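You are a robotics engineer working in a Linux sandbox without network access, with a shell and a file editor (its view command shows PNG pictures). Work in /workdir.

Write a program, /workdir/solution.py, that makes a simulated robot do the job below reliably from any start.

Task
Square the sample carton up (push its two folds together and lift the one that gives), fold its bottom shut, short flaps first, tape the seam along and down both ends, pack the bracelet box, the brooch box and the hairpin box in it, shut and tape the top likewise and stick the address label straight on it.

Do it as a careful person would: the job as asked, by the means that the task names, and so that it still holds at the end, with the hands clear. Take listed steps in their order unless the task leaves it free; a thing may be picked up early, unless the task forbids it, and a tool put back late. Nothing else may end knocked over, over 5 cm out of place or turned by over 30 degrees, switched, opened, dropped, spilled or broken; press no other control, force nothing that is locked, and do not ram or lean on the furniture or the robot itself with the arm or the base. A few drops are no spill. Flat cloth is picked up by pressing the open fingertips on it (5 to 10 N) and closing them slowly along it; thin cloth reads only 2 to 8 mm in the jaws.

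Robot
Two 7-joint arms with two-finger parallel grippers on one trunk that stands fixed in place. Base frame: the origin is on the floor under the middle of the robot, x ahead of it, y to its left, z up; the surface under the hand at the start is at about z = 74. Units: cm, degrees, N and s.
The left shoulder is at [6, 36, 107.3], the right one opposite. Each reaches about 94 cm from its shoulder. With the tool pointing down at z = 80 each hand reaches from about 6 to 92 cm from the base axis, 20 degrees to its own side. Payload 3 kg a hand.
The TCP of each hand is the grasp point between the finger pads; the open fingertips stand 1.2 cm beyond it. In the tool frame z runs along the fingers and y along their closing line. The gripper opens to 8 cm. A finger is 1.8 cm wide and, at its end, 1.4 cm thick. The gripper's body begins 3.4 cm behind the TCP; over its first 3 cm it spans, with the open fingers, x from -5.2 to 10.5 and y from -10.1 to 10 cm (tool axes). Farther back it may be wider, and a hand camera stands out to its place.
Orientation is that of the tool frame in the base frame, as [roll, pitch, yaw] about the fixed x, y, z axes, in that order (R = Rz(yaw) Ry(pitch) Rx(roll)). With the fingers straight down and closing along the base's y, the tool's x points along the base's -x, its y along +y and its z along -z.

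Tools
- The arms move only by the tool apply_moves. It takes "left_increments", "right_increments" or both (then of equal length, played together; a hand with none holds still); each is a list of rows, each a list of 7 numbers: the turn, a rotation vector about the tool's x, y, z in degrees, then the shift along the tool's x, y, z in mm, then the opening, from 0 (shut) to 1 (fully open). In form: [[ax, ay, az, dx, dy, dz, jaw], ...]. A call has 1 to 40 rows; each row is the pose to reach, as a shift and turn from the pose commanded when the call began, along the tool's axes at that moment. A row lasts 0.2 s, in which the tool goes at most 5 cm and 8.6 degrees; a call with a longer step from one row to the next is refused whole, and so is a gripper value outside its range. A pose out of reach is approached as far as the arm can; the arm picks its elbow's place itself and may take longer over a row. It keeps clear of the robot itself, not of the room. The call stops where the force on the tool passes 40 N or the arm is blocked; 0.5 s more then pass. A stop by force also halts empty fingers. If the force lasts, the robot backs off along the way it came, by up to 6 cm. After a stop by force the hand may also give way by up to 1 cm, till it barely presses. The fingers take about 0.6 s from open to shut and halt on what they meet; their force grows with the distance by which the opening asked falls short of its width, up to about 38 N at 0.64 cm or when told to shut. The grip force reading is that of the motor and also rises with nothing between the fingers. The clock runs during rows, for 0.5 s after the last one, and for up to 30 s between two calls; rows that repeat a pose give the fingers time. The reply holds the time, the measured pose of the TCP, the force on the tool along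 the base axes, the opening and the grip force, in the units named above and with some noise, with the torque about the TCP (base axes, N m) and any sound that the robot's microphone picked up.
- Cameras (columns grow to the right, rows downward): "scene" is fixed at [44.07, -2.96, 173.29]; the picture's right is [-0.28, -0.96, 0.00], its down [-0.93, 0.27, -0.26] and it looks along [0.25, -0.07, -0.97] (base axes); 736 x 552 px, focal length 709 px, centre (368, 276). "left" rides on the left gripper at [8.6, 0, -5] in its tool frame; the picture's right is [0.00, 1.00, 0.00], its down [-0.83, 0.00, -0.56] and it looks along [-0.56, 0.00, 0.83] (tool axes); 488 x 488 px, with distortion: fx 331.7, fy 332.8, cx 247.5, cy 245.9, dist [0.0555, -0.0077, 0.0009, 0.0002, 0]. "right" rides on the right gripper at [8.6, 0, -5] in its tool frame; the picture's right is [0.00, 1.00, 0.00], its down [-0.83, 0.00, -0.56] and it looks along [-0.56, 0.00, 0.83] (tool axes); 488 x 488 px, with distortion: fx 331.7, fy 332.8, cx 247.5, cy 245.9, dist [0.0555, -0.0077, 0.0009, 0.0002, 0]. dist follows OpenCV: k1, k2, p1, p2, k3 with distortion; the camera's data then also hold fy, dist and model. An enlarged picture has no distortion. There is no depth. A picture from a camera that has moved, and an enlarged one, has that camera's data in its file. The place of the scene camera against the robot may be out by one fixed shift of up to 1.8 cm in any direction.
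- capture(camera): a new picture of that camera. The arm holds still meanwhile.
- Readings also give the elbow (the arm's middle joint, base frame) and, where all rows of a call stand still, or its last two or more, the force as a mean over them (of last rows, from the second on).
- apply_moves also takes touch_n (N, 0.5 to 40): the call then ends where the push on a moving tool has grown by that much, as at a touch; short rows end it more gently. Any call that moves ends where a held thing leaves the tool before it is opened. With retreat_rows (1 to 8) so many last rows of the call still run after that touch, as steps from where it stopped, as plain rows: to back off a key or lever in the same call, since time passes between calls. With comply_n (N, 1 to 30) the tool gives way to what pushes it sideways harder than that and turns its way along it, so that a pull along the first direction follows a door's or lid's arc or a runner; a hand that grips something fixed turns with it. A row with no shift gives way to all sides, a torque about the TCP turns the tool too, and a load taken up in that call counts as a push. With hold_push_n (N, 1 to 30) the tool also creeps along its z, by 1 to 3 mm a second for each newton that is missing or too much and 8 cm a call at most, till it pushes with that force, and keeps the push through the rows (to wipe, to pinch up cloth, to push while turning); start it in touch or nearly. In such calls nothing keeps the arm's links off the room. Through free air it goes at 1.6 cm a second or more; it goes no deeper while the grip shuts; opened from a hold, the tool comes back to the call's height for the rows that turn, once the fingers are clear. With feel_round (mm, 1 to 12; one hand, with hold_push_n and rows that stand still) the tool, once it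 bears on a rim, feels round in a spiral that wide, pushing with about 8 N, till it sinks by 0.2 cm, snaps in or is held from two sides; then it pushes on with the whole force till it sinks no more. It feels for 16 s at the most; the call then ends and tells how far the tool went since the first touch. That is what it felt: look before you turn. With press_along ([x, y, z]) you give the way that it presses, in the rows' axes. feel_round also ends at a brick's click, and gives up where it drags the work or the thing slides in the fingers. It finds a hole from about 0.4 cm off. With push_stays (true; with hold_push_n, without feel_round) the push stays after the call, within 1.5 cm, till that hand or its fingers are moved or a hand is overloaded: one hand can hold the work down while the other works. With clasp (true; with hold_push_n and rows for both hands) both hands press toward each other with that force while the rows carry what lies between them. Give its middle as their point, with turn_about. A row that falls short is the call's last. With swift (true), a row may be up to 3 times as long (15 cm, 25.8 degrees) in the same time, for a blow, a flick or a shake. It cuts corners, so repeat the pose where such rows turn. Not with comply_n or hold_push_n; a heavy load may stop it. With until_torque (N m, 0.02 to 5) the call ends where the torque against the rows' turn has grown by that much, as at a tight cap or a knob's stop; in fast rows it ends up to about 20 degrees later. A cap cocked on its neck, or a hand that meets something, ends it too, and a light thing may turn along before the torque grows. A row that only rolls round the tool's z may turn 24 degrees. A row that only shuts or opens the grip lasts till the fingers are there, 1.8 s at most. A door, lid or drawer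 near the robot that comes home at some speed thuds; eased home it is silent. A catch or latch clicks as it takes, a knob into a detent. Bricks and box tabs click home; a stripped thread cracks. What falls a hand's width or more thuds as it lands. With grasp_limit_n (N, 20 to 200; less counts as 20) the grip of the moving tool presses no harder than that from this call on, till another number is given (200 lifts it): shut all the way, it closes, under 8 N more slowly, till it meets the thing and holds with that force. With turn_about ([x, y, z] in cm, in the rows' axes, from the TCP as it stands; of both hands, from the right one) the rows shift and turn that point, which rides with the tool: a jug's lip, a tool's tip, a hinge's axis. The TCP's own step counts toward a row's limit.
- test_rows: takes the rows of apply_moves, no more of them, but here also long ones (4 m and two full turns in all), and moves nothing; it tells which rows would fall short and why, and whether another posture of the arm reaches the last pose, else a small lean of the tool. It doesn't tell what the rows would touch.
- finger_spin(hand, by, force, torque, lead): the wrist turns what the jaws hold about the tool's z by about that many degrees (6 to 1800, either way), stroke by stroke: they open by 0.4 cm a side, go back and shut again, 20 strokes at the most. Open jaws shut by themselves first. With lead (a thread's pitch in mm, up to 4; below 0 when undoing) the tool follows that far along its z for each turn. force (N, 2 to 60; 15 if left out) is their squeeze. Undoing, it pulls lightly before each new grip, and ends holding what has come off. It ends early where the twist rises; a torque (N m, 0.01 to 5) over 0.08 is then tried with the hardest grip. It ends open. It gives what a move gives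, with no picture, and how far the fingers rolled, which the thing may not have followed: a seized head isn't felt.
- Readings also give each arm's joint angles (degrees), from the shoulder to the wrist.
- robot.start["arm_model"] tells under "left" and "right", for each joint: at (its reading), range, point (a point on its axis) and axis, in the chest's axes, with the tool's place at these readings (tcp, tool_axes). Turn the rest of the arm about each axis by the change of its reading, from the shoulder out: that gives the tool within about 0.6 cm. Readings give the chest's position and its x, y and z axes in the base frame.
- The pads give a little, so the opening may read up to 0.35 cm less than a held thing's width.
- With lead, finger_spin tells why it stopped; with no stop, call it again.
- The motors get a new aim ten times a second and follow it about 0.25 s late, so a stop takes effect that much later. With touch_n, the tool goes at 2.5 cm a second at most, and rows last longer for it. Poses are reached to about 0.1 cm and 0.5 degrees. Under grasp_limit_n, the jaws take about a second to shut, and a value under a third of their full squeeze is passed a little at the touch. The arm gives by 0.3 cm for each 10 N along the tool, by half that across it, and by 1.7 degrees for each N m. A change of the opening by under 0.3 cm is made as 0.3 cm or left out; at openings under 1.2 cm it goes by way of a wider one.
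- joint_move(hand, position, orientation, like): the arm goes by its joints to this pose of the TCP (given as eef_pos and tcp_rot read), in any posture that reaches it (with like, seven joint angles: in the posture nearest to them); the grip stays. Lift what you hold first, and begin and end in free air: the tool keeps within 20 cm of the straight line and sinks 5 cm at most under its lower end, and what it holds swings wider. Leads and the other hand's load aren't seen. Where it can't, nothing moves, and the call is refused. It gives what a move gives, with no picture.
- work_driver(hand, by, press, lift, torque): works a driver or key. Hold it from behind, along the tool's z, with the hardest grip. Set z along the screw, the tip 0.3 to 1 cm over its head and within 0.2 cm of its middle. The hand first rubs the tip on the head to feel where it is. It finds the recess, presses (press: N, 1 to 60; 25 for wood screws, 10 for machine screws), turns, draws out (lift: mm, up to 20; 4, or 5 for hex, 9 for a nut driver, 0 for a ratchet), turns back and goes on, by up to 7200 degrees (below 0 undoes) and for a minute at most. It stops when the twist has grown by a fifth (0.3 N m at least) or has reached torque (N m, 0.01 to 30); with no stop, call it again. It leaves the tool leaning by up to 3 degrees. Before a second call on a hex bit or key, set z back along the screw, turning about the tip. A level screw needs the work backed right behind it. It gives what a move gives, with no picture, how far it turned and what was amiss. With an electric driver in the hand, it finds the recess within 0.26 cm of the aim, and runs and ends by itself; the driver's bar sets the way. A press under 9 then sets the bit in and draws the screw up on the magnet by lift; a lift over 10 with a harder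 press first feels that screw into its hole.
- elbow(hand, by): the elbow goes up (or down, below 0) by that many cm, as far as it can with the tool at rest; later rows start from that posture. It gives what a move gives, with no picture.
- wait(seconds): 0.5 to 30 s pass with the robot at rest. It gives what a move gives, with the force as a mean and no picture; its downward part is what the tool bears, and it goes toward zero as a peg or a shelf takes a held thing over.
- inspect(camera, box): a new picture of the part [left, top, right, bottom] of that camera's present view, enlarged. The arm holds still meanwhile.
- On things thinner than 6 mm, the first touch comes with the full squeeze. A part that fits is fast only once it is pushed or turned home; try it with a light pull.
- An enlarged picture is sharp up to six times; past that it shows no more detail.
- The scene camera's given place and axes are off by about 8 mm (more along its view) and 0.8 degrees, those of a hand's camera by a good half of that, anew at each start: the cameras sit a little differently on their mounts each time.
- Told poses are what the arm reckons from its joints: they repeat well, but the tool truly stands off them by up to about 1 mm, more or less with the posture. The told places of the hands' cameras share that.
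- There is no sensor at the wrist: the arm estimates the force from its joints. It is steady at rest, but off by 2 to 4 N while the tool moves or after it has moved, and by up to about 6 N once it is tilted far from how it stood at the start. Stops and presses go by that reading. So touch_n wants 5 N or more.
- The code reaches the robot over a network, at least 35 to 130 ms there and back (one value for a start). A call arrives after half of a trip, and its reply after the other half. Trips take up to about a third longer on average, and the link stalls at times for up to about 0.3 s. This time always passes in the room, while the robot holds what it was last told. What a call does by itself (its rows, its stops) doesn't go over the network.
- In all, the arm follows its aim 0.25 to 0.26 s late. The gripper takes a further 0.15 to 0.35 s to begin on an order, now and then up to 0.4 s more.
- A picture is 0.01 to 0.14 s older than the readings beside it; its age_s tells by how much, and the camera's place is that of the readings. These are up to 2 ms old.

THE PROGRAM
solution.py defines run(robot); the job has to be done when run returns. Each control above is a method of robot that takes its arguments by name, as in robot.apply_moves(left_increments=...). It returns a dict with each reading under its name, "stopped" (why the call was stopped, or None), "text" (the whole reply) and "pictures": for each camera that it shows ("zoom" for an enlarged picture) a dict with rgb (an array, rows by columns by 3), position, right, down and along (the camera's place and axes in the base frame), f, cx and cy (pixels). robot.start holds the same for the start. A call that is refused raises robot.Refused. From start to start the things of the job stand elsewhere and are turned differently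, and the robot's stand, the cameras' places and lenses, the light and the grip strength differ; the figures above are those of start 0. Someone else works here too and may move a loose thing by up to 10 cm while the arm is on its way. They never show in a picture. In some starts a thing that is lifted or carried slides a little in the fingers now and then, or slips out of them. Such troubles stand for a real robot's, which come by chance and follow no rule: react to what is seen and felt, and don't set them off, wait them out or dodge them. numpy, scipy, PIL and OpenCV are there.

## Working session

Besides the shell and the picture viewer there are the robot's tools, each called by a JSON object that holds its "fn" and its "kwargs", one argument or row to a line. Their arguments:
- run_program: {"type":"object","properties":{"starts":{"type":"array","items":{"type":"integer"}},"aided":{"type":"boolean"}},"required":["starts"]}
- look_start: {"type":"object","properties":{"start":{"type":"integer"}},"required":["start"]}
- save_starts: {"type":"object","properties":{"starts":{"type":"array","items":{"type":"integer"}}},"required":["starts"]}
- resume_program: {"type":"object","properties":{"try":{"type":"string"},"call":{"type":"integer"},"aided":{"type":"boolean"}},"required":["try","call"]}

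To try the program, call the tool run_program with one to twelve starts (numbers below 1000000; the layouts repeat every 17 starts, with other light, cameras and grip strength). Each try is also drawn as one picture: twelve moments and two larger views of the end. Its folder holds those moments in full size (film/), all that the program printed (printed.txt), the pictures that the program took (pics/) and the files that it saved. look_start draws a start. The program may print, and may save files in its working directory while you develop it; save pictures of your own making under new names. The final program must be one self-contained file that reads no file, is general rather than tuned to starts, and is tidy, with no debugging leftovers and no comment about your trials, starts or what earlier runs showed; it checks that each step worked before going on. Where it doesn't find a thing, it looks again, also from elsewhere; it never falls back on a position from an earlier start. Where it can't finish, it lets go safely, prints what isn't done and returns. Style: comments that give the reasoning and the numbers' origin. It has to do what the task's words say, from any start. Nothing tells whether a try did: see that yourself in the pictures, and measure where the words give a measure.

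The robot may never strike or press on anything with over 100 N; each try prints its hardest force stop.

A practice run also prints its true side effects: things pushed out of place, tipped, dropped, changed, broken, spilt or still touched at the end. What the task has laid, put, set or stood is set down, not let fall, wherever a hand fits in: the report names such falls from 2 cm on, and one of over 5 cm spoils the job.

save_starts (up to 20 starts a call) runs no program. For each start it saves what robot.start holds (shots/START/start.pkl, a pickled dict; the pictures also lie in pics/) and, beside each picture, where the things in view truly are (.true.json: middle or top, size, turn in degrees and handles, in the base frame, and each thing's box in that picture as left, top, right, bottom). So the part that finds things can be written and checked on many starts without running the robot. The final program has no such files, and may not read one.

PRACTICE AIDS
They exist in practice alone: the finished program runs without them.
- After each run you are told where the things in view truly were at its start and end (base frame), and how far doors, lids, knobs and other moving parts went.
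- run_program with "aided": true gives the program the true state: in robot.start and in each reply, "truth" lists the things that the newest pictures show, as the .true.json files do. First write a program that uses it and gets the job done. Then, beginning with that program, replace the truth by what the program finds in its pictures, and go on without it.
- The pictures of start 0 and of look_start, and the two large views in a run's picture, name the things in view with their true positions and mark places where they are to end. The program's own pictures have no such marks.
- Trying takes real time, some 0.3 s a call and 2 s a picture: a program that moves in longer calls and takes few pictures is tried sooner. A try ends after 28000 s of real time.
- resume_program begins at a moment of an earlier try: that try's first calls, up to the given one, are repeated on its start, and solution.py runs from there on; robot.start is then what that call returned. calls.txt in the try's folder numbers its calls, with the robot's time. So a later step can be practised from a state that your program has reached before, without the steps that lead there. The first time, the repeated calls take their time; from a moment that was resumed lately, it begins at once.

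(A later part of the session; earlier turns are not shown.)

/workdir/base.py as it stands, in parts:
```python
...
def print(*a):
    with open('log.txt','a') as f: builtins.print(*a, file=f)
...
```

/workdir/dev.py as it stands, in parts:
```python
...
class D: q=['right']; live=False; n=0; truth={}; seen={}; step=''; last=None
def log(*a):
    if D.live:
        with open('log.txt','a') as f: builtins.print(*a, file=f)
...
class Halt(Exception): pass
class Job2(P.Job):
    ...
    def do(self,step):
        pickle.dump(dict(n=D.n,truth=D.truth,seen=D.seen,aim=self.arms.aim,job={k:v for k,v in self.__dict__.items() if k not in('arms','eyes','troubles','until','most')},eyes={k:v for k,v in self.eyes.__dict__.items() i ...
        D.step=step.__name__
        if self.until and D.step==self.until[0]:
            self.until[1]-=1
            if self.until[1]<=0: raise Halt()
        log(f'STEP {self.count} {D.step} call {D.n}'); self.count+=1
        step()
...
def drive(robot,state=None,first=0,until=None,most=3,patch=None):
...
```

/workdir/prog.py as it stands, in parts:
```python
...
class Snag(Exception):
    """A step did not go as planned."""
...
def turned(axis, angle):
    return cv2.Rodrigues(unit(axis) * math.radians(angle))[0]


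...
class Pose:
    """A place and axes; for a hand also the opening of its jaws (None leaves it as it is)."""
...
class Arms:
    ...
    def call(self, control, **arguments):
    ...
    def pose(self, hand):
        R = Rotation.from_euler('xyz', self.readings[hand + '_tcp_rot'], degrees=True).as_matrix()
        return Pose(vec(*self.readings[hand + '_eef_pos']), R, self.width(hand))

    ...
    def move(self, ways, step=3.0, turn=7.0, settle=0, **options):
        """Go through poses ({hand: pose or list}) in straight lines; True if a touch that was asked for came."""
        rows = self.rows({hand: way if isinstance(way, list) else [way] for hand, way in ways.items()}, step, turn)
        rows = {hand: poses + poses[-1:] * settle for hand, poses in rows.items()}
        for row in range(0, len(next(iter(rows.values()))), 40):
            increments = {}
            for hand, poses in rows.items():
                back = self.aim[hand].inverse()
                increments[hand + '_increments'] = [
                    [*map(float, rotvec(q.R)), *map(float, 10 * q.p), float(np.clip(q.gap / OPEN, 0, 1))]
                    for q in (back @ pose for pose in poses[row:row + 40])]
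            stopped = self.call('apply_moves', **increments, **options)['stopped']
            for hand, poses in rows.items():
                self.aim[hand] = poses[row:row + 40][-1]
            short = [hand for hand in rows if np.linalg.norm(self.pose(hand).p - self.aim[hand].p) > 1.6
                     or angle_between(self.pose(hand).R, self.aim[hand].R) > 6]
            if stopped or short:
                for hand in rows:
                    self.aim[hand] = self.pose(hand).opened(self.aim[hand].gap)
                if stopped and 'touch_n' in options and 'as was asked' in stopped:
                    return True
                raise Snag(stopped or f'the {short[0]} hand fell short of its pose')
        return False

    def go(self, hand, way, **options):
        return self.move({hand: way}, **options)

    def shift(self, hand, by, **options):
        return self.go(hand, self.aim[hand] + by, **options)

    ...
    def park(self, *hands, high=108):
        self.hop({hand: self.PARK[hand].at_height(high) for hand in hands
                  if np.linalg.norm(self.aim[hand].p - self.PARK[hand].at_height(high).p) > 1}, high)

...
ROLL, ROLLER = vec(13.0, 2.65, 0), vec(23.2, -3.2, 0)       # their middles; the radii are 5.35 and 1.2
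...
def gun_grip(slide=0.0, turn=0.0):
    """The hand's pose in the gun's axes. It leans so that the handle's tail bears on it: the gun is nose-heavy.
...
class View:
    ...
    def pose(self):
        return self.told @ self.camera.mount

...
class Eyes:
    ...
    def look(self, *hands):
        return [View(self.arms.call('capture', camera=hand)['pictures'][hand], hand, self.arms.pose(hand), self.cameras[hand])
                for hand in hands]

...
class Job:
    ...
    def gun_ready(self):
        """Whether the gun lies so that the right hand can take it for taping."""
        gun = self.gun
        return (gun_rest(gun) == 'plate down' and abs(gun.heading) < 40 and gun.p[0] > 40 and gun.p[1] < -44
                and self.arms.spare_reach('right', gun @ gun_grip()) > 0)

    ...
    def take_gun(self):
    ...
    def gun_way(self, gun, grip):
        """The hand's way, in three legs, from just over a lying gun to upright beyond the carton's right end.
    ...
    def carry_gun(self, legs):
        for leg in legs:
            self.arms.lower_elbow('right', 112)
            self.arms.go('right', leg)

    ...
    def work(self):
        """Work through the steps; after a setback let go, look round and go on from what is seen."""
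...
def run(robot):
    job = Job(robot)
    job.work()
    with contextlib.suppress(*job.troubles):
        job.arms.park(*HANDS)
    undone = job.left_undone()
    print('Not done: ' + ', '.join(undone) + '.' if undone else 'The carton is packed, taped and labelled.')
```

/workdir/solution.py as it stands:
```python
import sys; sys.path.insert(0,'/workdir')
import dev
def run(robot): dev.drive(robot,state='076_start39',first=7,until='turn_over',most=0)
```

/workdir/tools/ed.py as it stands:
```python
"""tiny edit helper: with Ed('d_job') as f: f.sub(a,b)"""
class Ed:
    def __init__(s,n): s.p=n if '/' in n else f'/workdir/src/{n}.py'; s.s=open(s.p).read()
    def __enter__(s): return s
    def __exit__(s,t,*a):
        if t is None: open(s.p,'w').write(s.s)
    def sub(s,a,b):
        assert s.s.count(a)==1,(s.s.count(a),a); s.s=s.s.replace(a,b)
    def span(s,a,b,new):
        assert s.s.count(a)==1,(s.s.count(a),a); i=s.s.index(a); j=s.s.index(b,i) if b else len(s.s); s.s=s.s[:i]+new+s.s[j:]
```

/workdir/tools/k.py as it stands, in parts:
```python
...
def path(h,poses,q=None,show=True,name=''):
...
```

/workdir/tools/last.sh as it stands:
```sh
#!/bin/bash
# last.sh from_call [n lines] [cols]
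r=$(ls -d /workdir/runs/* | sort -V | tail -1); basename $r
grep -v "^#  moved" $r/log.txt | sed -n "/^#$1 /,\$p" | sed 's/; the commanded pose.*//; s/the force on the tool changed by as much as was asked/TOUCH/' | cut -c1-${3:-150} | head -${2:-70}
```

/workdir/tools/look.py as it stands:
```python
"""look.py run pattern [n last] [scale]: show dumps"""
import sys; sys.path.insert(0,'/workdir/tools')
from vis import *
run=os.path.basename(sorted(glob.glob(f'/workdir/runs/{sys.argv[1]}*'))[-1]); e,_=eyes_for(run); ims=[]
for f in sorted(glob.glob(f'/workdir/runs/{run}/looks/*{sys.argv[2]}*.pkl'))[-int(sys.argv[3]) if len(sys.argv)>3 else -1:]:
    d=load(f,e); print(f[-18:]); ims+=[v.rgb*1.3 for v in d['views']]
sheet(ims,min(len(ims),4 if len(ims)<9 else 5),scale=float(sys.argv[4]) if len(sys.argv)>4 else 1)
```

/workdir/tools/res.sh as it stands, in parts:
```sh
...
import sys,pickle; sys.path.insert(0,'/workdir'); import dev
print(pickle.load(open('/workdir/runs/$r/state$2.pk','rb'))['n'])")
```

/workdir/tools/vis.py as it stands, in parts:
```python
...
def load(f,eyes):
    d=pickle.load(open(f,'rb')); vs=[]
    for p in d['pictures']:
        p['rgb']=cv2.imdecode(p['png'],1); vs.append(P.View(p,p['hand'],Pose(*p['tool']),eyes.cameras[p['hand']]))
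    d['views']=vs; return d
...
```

```bash
cd /workdir; tools/last.sh 197 | sed 's/ q\[.*\] el[0-9]*//'; python3 tools/look.py 079 carton 1 0.9
```

```text
079_start39
#197 a R[61.1 -53.9 81.3] F[-0 -2 0] w4.8 
#198 a R[61.0 -53.9 77.9] F[2 -2 -0] w4.8 
#199 a R[60.9 -53.8 76.9] F[-0 -2 4] w4.8 
#200 a R[60.9 -53.8 76.9] F[-1 -2 2] w2.2/22 
#201 a R[61.0 -53.9 81.2] F[2 -2 -4] w2.2/22 
#202 e R[61.0 -53.9 81.3] F[-1 -1 -4] w2.2/22 
#203 a R[57.0 -53.8 89.9] F[-1 -1 -7] w2.2/22 
#204 e R[57.0 -53.9 89.9] F[-1 -0 -6] w2.2/22 
#205 a R[58.0 -52.0 91.9] F[0 -1 -4] w2.2/22 
#206 e R[58.0 -52.0 91.9] F[-0 -1 -6] w2.2/22 
#207 a R[68.7 -34.7 97.6] F[1 -5 -7] w2.2/22 
#208 a R[65.5 -29.9 110.1] F[-0 -4 -6] w2.2/22 
   gun turn -0.6 e0.71
   gun slide -0.09 e0.68 27.6 true [5.07 0.00 0.17] 27.7 roller err [-0.1 0.0 0.0]
#211 a R[66.5 -31.7 103.2] F[1 -6 -5] w2.2/22 
#212 a R[64.5 -28.6 103.3] F[4 -7 -7] w2.3/22 
#213 a R[64.2 -27.9 107.8] F[4 -8 -4] w2.4/22  heard: rip, rip
#214 a R[62.5 -25.4 111.2] F[1 -5 -5] w2.2/22 
#215 a R[62.5 -25.5 111.1] F[1 -5 13] w2.2/22  heard: rip
#216 a R[57.9 -18.2 111.1] F[2 -7 11] w2.2/22  heard: rip, rip
#217 a L[58.7 7.5 103.4] F[0 0 -1] w3.4 
#218 j L[62.1 -7.0 99.0] F[-2 -1 -0] w3.4 
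#219 a L[59.6 -8.5 94.0] F[-0 -1 -0] w4.8 
#220 a L[59.6 -8.5 92.8] F[-5 2 18] w4.8 
   gun slide -0.22 e0.65 27.6 true [4.85 0.00 0.17] 26.8 roller err [-0.2 0.0 -0.3]
#222 a R[44.1 3.9 106.6] F[-0 -2 0] w2.2/22  heard: rip, rip, rip, rip, rip
#223 a R[41.1 8.7 98.2] F[-0 2 -3] w2.5/21  heard: rip, rip, rip
#224 a R[41.1 8.7 96.7] F[-3 -1 -5] w2.5/22 
#225 a R[44.3 3.6 102.8] F[-3 1 -3] w2.4/22 
#226 a R[43.1 5.6 103.1] F[0 -5 -6] w2.3/22 
#227 a L[62.2 -6.9 99.9] F[1 -3 -0] w4.8 
#228 e R[43.1 5.6 103.0] F[1 -2 -4] w2.2/22 
#229 a R[67.1 -32.6 112.9] F[-1 -2 -7] w2.2/22  heard: snap
#230 a R[58.0 -52.0 92.1] F[1 -3 -6] w2.2/22 
#231 e R[58.0 -52.0 92.1] F[-0 -1 -5] w2.2/22 
#232 a R[57.0 -53.8 90.0] F[2 -0 -4] w2.2/22 
#233 a R[60.8 -53.8 81.6] F[1 -2 -4] w2.2/22 
#234 a R[60.8 -53.8 78.6] F[0 -3 -4] w2.2/22 
#235 a R[60.8 -53.8 77.0] F[1 -2 -4] w2.2/22 in row 8 (right hand): TOUCH
#236 a R[60.8 -53.8 77.0] F[-0 -3 1] w4.8 
#237 a R[60.8 -53.9 95.1] F[1 -0 -2] w4.8 
   gun [56.2 -53.2] [0 0 -8] err[-0.1 0.0] -0.0 e0.75 c1.00 
#239 a L[62.2 -6.9 107.2] F[-0 -1 -2] w4.8 R[60.8 -53.9 107.3] F[0 -1 -1] w4.8 
#240 j L[48.4 -2.5 107.2] F[2 -0 -1] w4.8 
#241 j R[62.4 -24.6 107.2] F[0 -1 0] w4.8 
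#242 a L[48.4 -2.6 107.2] F[3 0 -2] w8.0 R[62.4 -24.5 107.2] F[0 -1 -0] w8.0 
   carton bot [55.4 -13.5] h-57.5 sk87 l111 r112 n90 f90 err[0.1 -0.0] -0.5 e0.33 c0.00 
HALT 244
ks/0244_carton.pkl
```

View /workdir/view/m1.jpg

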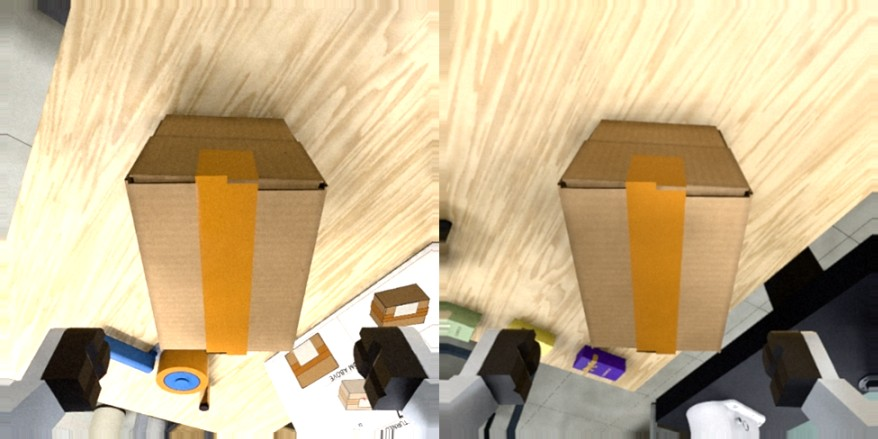

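```bash
cd /workdir; for r in 35 39 44 46; do echo == $r; grep -v "^#  " runs/076_start$r/log.txt | grep -B3 "snap" | cut -c1-75; done | head -36
```

```text
== 35
#227 a R[43.3 3.8 107.6] F[-0 0 0] w2.2/37  heard: rip, rip, rip, rip
#228 a R[40.0 8.8 97.3] F[-4 7 -4] w2.3/37  heard: rip, rip, rip
#229 a R[40.0 8.8 97.3] F[-4 7 -4] w2.3/37 
#230 a R[43.7 3.2 104.0] F[-2 4 -4] w2.3/37  heard: snap
--
   heldgun [3.47 0.00 0.05] 27.0 true [3.26 0.00 -0.05] 26.6 roller err [-0
#382 a R[63.5 -28.1 98.7] F[-1 -0 -5] w2.2/38 
#383 a R[61.7 -25.4 98.7] F[4 -5 -5] w2.2/36  heard: rip
#384 a R[61.4 -24.9 103.2] F[4 -5 -7] w2.3/37  heard: snap, rip, rip
--
#390 a L[59.0 -9.3 86.5] F[1 1 1] w4.8 
#391 a L[59.1 -9.4 85.5] F[-2 4 20] w4.8 
#392 a R[42.9 4.2 100.2] F[1 -1 0] w2.2/37  heard: rip, rip, rip, rip
#393 a R[39.7 9.2 89.9] F[-3 6 -4] w2.3/37  heard: rip, rip, rip, snap, rip
#394 a R[39.7 9.2 89.9] F[-3 6 -4] w2.3/37 
#395 a R[43.3 3.6 96.6] F[-3 3 -4] w2.3/37  heard: snap
== 39
#267 a R[39.2 10.0 97.4] F[-2 -5 2] w2.9/22 
#268 a R[42.8 4.7 104.0] F[0 -4 2] w3.3/22 
#269 a R[41.4 6.6 104.5] F[0 -5 5] w3.4/22 
#270 a R[40.6 7.8 113.0] F[-1 -4 -4] w2.2/22  heard: snap
== 44
#176 a R[43.6 3.5 107.6] F[0 -0 3] w2.2/34  heard: rip, rip, rip, rip
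#177 a R[40.3 8.4 97.2] F[-3 7 -2] w2.3/34  heard: rip, rip, rip
#178 a R[40.3 8.4 97.2] F[-2 7 -2] w2.3/34 
#179 a R[43.9 2.8 104.0] F[0 2 -0] w2.3/34  heard: snap
--
   heldgun [3.47 0.00 0.05] 27.0 true [3.45 0.00 0.13] 27.0 roller err [-0.
#329 a R[62.8 -28.9 98.6] F[-0 -1 -4] w2.2/34 
#330 a R[61.1 -26.2 98.6] F[2 -3 -3] w2.2/34  heard: rip
#331 a R[60.8 -25.6 103.2] F[3 -5 -5] w2.2/34  heard: snap, rip, rip
--
#337 a L[58.9 -10.2 86.4] F[-1 0 2] w4.8 
#338 a L[58.9 -10.2 85.4] F[-8 6 24] w4.8 
#339 a R[43.0 3.7 100.2] F[1 -1 2] w2.2/34  heard: rip, rip, rip, rip
```

```bash
cd /workdir; cat > /tmp/e5.py <<'EOF'
from ed import Ed
with Ed('d_job') as f:
    f.sub("[roller(11.4, -5, 54), roller(11.5, -5, 46), roller(11.7, -5, 38)]","[roller(11.4, -5, 54), roller(11.5, -5, 46), roller(11.9, -5, 30)]")
    f.sub("arms.go('right', roller(15, -5, 35), step=0.5)","arms.go('right', roller(15, -5, 30), step=0.5)")
EOF
PYTHONPATH=tools python3 /tmp/e5.py
cat > drops.py <<'EOF'
"""dev: drop the gun on purpose to practise the recovery"""
import dev
from prog import *
from dev import log,fmt,D,Halt
def patch(plan):
    def p(job):
        D.q=[]; todo=list(plan)
        def drop_test():
            what=todo.pop(0); arms=job.arms; k=job.carton; grip=gun_grip(); top=k.rim+0.2
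            def roller(s,up,lean=0):
                R = turned(-k.n, lean) @ np.column_stack([-Z, k.a, -k.n]); return Pose(k.c - s * k.a + (top + up) * Z - R @ ROLLER, R) @ grip
            arms.park('left'); job.take_gun(); arms.shift('right',4.5*Z); legs=job.gun_way(job.gun,grip)
            if len(what)==2: job.carry_gun(legs[:what[0]]+[legs[what[0]][:what[1]]])
            else:
                job.carry_gun(legs); w=[roller(-16,2.5)]
                if what[0]>-11: w+=[roller(min(what[0],3),2.5,min(what[2],20))]
                if what[0]>11: w+=[roller(14,2.5,55)]
                arms.go('right',w+[roller(*what)],settle=2)
            log('!! DROP',what); arms.call('apply_moves',right_increments=[[0,0,0,0,0,0,0.4]]*6); arms.aim['right']=arms.pose('right'); raise Snag('dropped')
        def nxt():
            if not job.gun_ready(): return job.right_gun
            if not todo: raise Halt()
            return drop_test
        job.next_step=nxt; work=job.work
        def w():
            for i in range(3): work()
        job.work=w
        lg=job.let_go
        def let_go():
            import sys
            if 'dropped' in str(sys.exc_info()[1]): job.most+=1
            lg()
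        job.let_go=let_go
    return p
EOF
cat > tools/drop.sh <<'EOF'
#!/bin/bash
r=$(basename $(ls -d /workdir/runs/$1* | tail -1))
printf "import sys; sys.path.insert(0,'/workdir')\nimport dev,drops\ndef run(robot): dev.drive(robot,state='$r',first=$2,most=${4:-0},patch=drops.patch($3))\n" > /workdir/solution.py
echo $r $(python3 -c "
import sys,pickle; sys.path.insert(0,'/workdir'); import dev
print(pickle.load(open('/workdir/runs/$r/state$2.pk','rb'))['n'])")
EOF
chmod +x tools/drop.sh; tools/drop.sh 079 1 "[(1,4),(2,6),(-12.7,-4,-10),(2,3),(-12.7,-1,-10),(-5,1.3,0),(6,1.3,35),(12.7,-3,66)]" 1
```

```text
079_start39Traceback (most recent call last):
  File "<string>", line 3, in <module>
    print(pickle.load(open('/workdir/runs/079_start39/state1.pk','rb'))['n'])
                      ~~~~^^^^^^^^^^^^^^^^^^^^^^^^^^^^^^^^^^^^^^^^^^^^
FileNotFoundError: [Errno 2] No such file or directory: '/workdir/runs/079_start39/state1.pk'
```

{"fn": "resume_program", "kwargs": {
  "try": "079_start39",
  "call": 244,
  "aided": true
}}

```text
start 39: the program crashed; ended at 568 s after 0 calls; force stops 0; side effects: none; picture: runs/080_start39/film.png
truly, at the start (base frame, cm): sample carton middle [62.5, -17.8, 74.2], turned -71.0 degrees; bracelet box middle [71.6, 7.7, 75.6], turned -147.0 degrees; sample carton inside top [58.5, -19.2, 81.8], turned -71.0 degrees; brooch box middle [57.3, 6.3, 75.8], turned -18.0 degrees; hairpin box middle [60.4, 27.7, 75.5], turned -96.0 degrees; address label middle [82.8, 13.3, 81.5], turned -93.0 degrees; sample carton back bottom flap middle [59.3, -34.8, 75.1], turned to 0.0 degrees (shut 90.0, open 0.0); sample carton front bottom flap middle [54.3, -20.7, 74.2], turned to 0.0 degrees (shut 90.0, open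 0.0); sample carton left bottom flap middle [53.5, -17.2, 74.8], turned to 0.0 degrees (shut 90.0, open 0.0); sample carton back wall middle [67.4, -32.0, 75.1], turned to 178.0 degrees (shut 90.0, open 0.0); sample carton left wall middle [61.3, -14.5, 74.8], turned to 2.0 degrees (shut 90.0, open 0.0); sample carton back top flap middle [75.6, -29.1, 75.1], turned to 0.0 degrees (shut 90.0, open 0.0); sample carton front top flap middle [70.6, -15.0, 74.2], turned to 0.0 degrees (shut 90.0, open 0.0); sample carton left top flap middle [69.1, -11.8, 74.8], turned to 0.0 degrees (shut 90.0, open 0.0); blue tape gun middle [65.3, -52.8, 76.9], turned -8.0 degrees; label feeder middle [85.4, 13.2, 77.7], turned -93.0 degrees
truly, at the end (base frame, cm): sample carton middle [48.8, -17.3, 86.4], turned -57.0 degrees; bracelet box middle [44.1, 28.1, 75.6], turned -90.0 degrees; sample carton inside top [55.3, -13.2, 90.6], turned -57.0 degrees; brooch box middle [74.1, 30.0, 75.8], turned -90.0 degrees; hairpin box middle [60.4, 27.7, 75.5], turned -96.0 degrees; address label middle [82.8, 13.3, 81.5], turned -93.0 degrees; sample carton left bottom flap middle [51.4, -7.3, 90.4], turned to 97.1 degrees (shut 90.0, open 0.0); sample carton right bottom flap middle [59.6, -19.6, 90.3], turned to 98.4 degrees (shut 90.0, open 0.0); sample carton front bottom flap middle [52.0, -15.3, 91.2], turned to 90.5 degrees (shut 90.0, open 0.0); sample carton back bottom flap middle [58.9, -11.7, 91.2], turned to 90.5 degrees (shut 90.0, open 0.0); sample carton right wall middle [61.5, -22.9, 86.4], turned to 87.4 degrees (shut 90.0, open 0.0); sample carton left wall middle [49.5, -4.0, 86.4], turned to 87.4 degrees (shut 90.0, open 0.0); sample carton back wall middle [62.1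, -9.6, 86.4], turned to 92.6 degrees (shut 90.0, open 0.0); sample carton right top flap middle [61.5, -22.9, 78.2], turned to 0.3 degrees (shut 90.0, open 0.0); sample carton left top flap middle [49.5, -4.0, 78.2], turned to -1.0 degrees (shut 90.0, open 0.0); sample carton back top flap middle [62.0, -9.7, 77.8], turned to 1.9 degrees (shut 90.0, open 0.0)
truly, parts that move: sample carton back bottom flap turns from 90 (shut) to 0 (open) degrees: 0 at the start, -1.2 to 90.6 on the way, 90.5 at the end; sample carton front bottom flap turns from 90 (shut) to 0 (open) degrees: 0 at the start, -1 to 90.5 on the way, 90.5 at the end; sample carton left bottom flap turns from 90 (shut) to 0 (open) degrees: 0 at the start, 0 to 110.7 on the way, 97.1 at the end; sample carton back wall turns from 90 (shut) to 0 (open) degrees: 178 at the start, 92.6 to 178 on the way, 92.6 at the end; sample carton left wall turns from 90 (shut) to 0 (open) degrees: 2 at the start, 2 to 87.4 on the way, 87.4 at the end; sample carton back top flap turns from 90 (shut) to 0 (open) degrees: 0 at the start, 0 to 3 on the way, 1.9 at the end; sample carton front top flap turns from 90 (shut) to 0 (open) degrees: 0 at the start, -1.3 to 0.1 on the way, -0.6 at the end; sample carton left top flap turns from 90 (shut) to 0 (open) degrees: 0 at the start, -1.1 to 0 on the way, -1 at the end
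Traceback (most recent call last):
  File "solution.py", line 3, in run
    def run(robot): dev.drive(robot,state='079_start39',first=1,most=1,patch=drops.patch([(1,4),(2,6),(-12.7,-4,-10),(2,3),(-12.7,-1,-10),(-5,1.3,0),(6,1.3,35),(12.7,-3,66)]))
                    ~~~~~~~~~^^^^^^^^^^^^^^^^^^^^^^^^^^^^^^^^^^^^^^^^^^^^^^^^^^^^^^^^^^^^^^^^^^^^^^^^^^^^^^^^^^^^^^^^^^^^^^^^^^^^^^^^^^^^^^^^^^^^^^^^^^^^^^^^^^^^^^^^^^^^^^^^^^
  File "/workdir/dev.py", line 162, in drive
    s=pickle.load(open(f'/workdir/runs/{state}/state{first}.pk','rb')); D.n=s['n']; D.truth=s['truth']; D.seen=s['seen']
                  ~~~~^^^^^^^^^^^^^^^^^^^^^^^^^^^^^^^^^^^^^^^^^^^^^^^
FileNotFoundError: [Errno 2] No such file or directory: '/workdir/runs/079_start39/state1.pk'
```

```bash
cd /workdir; r=$(ls -d runs/* | sort -V | tail -1); echo $r; grep -E "^(!!|STEP|HALT|   true gun|   gun|#[0-9]+ REF)" $r/log.txt | cut -c1-150 | head -70
```

```text
runs/080_start39grep: runs/080_start39/log.txt: No such file or directory
```

```bash
cd /workdir; ls runs/079_start39/*.pk; tools/drop.sh 079 8 "[(1,4),(2,6),(-12.7,-4,-10),(2,3),(-12.7,-1,-10),(-5,1.3,0),(6,1.3,35),(12.7,-3,66)]" 1
cat > tools/story.sh <<'EOF'
#!/bin/bash
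r=$(ls -d /workdir/runs/${1}* | sort -V | tail -1); basename $r; grep -E "^(!!|STEP|HALT|DONE|   true gun|   gun \[|#[0-9]+ REF)" $r/log.txt | grep -v "SETBACK.*dropped" | cut -c1-${3:-130} | head -${2:-70}
EOF
chmod +x tools/story.sh
```

```text
runs/079_start39/cameras.pk
runs/079_start39/state7.pk
runs/079_start39/state8.pk
079_start39 244
```

{"fn": "resume_program", "kwargs": {
  "try": "079_start39",
  "call": 244,
  "aided": true
}}

```text
start 39: the program ran to its end; ended at 568 s after 0 calls; force stops 0; side effects: none; picture: runs/081_start39/film.png
truly, at the start (base frame, cm): sample carton middle [62.5, -17.8, 74.2], turned -71.0 degrees; bracelet box middle [71.6, 7.7, 75.6], turned -147.0 degrees; sample carton inside top [58.5, -19.2, 81.8], turned -71.0 degrees; brooch box middle [57.3, 6.3, 75.8], turned -18.0 degrees; hairpin box middle [60.4, 27.7, 75.5], turned -96.0 degrees; address label middle [82.8, 13.3, 81.5], turned -93.0 degrees; sample carton back bottom flap middle [59.3, -34.8, 75.1], turned to 0.0 degrees (shut 90.0, open 0.0); sample carton front bottom flap middle [54.3, -20.7, 74.2], turned to 0.0 degrees (shut 90.0, open 0.0); sample carton left bottom flap middle [53.5, -17.2, 74.8], turned to 0.0 degrees (shut 90.0, open 0.0); sample carton back wall middle [67.4, -32.0, 75.1], turned to 178.0 degrees (shut 90.0, open 0.0); sample carton left wall middle [61.3, -14.5, 74.8], turned to 2.0 degrees (shut 90.0, open 0.0); sample carton back top flap middle [75.6, -29.1, 75.1], turned to 0.0 degrees (shut 90.0, open 0.0); sample carton front top flap middle [70.6, -15.0, 74.2], turned to 0.0 degrees (shut 90.0, open 0.0); sample carton left top flap middle [69.1, -11.8, 74.8], turned to 0.0 degrees (shut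 90.0, open 0.0); blue tape gun middle [65.3, -52.8, 76.9], turned -8.0 degrees; label feeder middle [85.4, 13.2, 77.7], turned -93.0 degrees
truly, at the end (base frame, cm): sample carton middle [48.8, -17.3, 86.4], turned -57.0 degrees; bracelet box middle [44.1, 28.1, 75.6], turned -90.0 degrees; sample carton inside top [55.3, -13.2, 90.6], turned -57.0 degrees; brooch box middle [74.1, 30.0, 75.8], turned -90.0 degrees; hairpin box middle [60.4, 27.7, 75.5], turned -96.0 degrees; address label middle [82.8, 13.3, 81.5], turned -93.0 degrees; sample carton left bottom flap middle [51.4, -7.3, 90.4], turned to 97.1 degrees (shut 90.0, open 0.0); sample carton right bottom flap middle [59.6, -19.6, 90.3], turned to 98.4 degrees (shut 90.0, open 0.0); sample carton front bottom flap middle [52.0, -15.3, 91.2], turned to 90.5 degrees (shut 90.0, open 0.0); sample carton back bottom flap middle [58.9, -11.7, 91.2], turned to 90.5 degrees (shut 90.0, open 0.0); sample carton right wall middle [61.5, -22.9, 86.4], turned to 87.4 degrees (shut 90.0, open 0.0); sample carton left wall middle [49.5, -4.0, 86.4], turned to 87.4 degrees (shut 90.0, open 0.0); sample carton back wall middle [62.1, -9.6, 86.4], turned to 92.6 degrees (shut 90.0, open 0.0); sample carton right top flap middle [61.5, -22.9, 78.2], turned to 0.3 degrees (shut 90.0, open 0.0); sample carton left top flap middle [49.5, -4.0, 78.2], turned to -1.0 degrees (shut 90.0, open 0.0); sample carton front top flap middle [48.8, -17.3, 77.8], turned to -0.6 degrees (shut 90.0, open 0.0)
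truly, parts that move: sample carton back bottom flap turns from 90 (shut) to 0 (open) degrees: 0 at the start, 0 to 90.5 on the way, 90.5 at the end; sample carton front bottom flap turns from 90 (shut) to 0 (open) degrees: 0 at the start, 0 to 90.5 on the way, 90.5 at the end; sample carton left bottom flap turns from 90 (shut) to 0 (open) degrees: 0 at the start, 0 to 97.1 on the way, 97.1 at the end; sample carton back wall turns from 90 (shut) to 0 (open) degrees: 178 at the start, 92.6 to 178 on the way, 92.6 at the end; sample carton left wall turns from 90 (shut) to 0 (open) degrees: 2 at the start, 2 to 87.4 on the way, 87.4 at the end; sample carton back top flap turns from 90 (shut) to 0 (open) degrees: 0 at the start, 0 to 0 on the way, 0 at the end; sample carton front top flap turns from 90 (shut) to 0 (open) degrees: 0 at the start, -0.6 to 0 on the way, -0.6 at the end; sample carton left top flap turns from 90 (shut) to 0 (open) degrees: 0 at the start, -1 to 0 on the way, -1 at the end
```

```bash
cd /workdir; tools/story.sh
```

```text
081_start39
!! CRASH AttributeError("Can't get local object 'patch.<locals>.p.<locals>.nxt'")   File "/workdir/drops.py", line 26, in w
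```

```bash
cd /workdir; sed -i "s/if k not in('arms','eyes','troubles','until','most')}/if k not in('arms','eyes','troubles','until','most') and not callable(v)}/" dev.py; python3 -c "import dev,drops"; cat solution.py | tail -1
```

```text
def run(robot): dev.drive(robot,state='079_start39',first=8,most=1,patch=drops.patch([(1,4),(2,6),(-12.7,-4,-10),(2,3),(-12.7,-1,-10),(-5,1.3,0),(6,1.3,35),(12.7,-3,66)]))
```

{"fn": "resume_program", "kwargs": {
  "try": "079_start39",
  "call": 244,
  "aided": true
}}

```text
start 39: the program ran to its end; ended at 809 s after 129 calls; force stops 0; side effects: none; picture: runs/082_start39/film.png
truly, at the start (base frame, cm): sample carton middle [62.5, -17.8, 74.2], turned -71.0 degrees; bracelet box middle [71.6, 7.7, 75.6], turned -147.0 degrees; sample carton inside top [58.5, -19.2, 81.8], turned -71.0 degrees; brooch box middle [57.3, 6.3, 75.8], turned -18.0 degrees; hairpin box middle [60.4, 27.7, 75.5], turned -96.0 degrees; address label middle [82.8, 13.3, 81.5], turned -93.0 degrees; sample carton back bottom flap middle [59.3, -34.8, 75.1], turned to 0.0 degrees (shut 90.0, open 0.0); sample carton front bottom flap middle [54.3, -20.7, 74.2], turned to 0.0 degrees (shut 90.0, open 0.0); sample carton left bottom flap middle [53.5, -17.2, 74.8], turned to 0.0 degrees (shut 90.0, open 0.0); sample carton back wall middle [67.4, -32.0, 75.1], turned to 178.0 degrees (shut 90.0, open 0.0); sample carton left wall middle [61.3, -14.5, 74.8], turned to 2.0 degrees (shut 90.0, open 0.0); sample carton back top flap middle [75.6, -29.1, 75.1], turned to 0.0 degrees (shut 90.0, open 0.0); sample carton front top flap middle [70.6, -15.0, 74.2], turned to 0.0 degrees (shut 90.0, open 0.0); sample carton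 left top flap middle [69.1, -11.8, 74.8], turned to 0.0 degrees (shut 90.0, open 0.0); blue tape gun middle [65.3, -52.8, 76.9], turned -8.0 degrees; label feeder middle [85.4, 13.2, 77.7], turned -93.0 degrees
truly, at the end (base frame, cm): sample carton middle [44.5, -10.1, 86.4], turned -55.0 degrees; bracelet box middle [44.1, 28.1, 75.6], turned -90.0 degrees; sample carton inside top [50.8, -5.8, 90.6], turned -55.0 degrees; brooch box middle [74.1, 30.0, 75.8], turned -90.0 degrees; hairpin box middle [60.4, 27.7, 75.5], turned -96.0 degrees; sample carton back bottom flap middle [54.4, -4.1, 91.2], turned to 90.5 degrees (shut 90.0, open 0.0); sample carton back wall middle [57.5, -1.9, 86.4], turned to 92.6 degrees (shut 90.0, open 0.0); sample carton left bottom flap middle [46.7, 0.0, 90.4], turned to 97.1 degrees (shut 90.0, open 0.0); sample carton right bottom flap middle [55.4, -12.0, 90.3], turned to 98.4 degrees (shut 90.0, open 0.0); sample carton front bottom flap middle [47.7, -8.0, 91.2], turned to 90.5 degrees (shut 90.0, open 0.0); sample carton left wall middle [44.7, 3.2, 86.4], turned to 87.4 degrees (shut 90.0, open 0.0); blue tape gun middle [71.0, -36.5, 78.9], turned 124.0 degrees; sample carton back top flap middle [57.4, -2.0, 77.8], turned to 1.5 degrees (shut 90.0, open 0.0); sample carton right wall middle [57.4, -15.2, 86.4], turned to 87.4 degrees (shut 90.0, open 0.0); sample carton left top flap middle [44.6, 3.2, 78.2], turned to -1.0 degrees (shut 90.0, open 0.0); sample carton right top flap middle [57.3, -15.1, 78.2], turned to 1.5 degrees (shut 90.0, open 0.0)
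truly, parts that move: sample carton back bottom flap turns from 90 (shut) to 0 (open) degrees: 0 at the start, 0 to 90.5 on the way, 90.5 at the end; sample carton front bottom flap turns from 90 (shut) to 0 (open) degrees: 0 at the start, 0 to 90.5 on the way, 90.5 at the end; sample carton left bottom flap turns from 90 (shut) to 0 (open) degrees: 0 at the start, 0 to 97.1 on the way, 97.1 at the end; sample carton back wall turns from 90 (shut) to 0 (open) degrees: 178 at the start, 92.6 to 178 on the way, 92.6 at the end; sample carton left wall turns from 90 (shut) to 0 (open) degrees: 2 at the start, 2 to 87.4 on the way, 87.4 at the end; sample carton back top flap turns from 90 (shut) to 0 (open) degrees: 0 at the start, 0 to 1.9 on the way, 1.5 at the end; sample carton front top flap turns from 90 (shut) to 0 (open) degrees: 0 at the start, -0.6 to 0 on the way, -0.6 at the end; sample carton left top flap turns from 90 (shut) to 0 (open) degrees: 0 at the start, -1 to 0 on the way, -1 at the end
Setback: dropped
Setback: dropped
Setback: the tape gun is not to be seen
Setback: the tape gun is not to be seen
```

```bash
cd /workdir; tools/story.sh
```

```text
082_start39
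STEP 8 drop_test call 244
   gun [56.1 -53.1] [0 0 -8] err[-0.1 0.1] -0.2 e0.80 c0.88 
!! DROP (1, 4)
   true gun [48.5 -45.2 76.9] [0 0 -56] 
   gun [48.6 -45.2] [0 0 -56] err[0.0 0.1] -0.5 e0.17 c0.38 
STEP 9 right_gun call 287
   gun [48.5 -45.3] [0 0 -56] err[0.1 -0.1] -0.4 e0.67 c1.00 
   gun [52.3 -58.1] [0 0 0] err[0.1 -0.0] 0.1 e0.75 c0.88 
STEP 10 drop_test call 303
   gun [52.2 -58.1] [0 0 0] err[0.0 0.0] 0.3 e0.79 c0.96 
!! DROP (2, 6)
   true gun [76.2 -44.2 77.2] [90 0 124] 
!! unseen the tape gun is not to be seen e0.18 c0.90 #348
!! SETBACK #348 the tape gun is not to be seen take_stock:964 gun:851
   true gun [76.2 -44.2 77.2] [90 0 124] 
!! unseen the tape gun is not to be seen e0.14 c0.76 #373
!! SETBACK #373 the tape gun is not to be seen take_stock:964 gun:851
HALT 373
```

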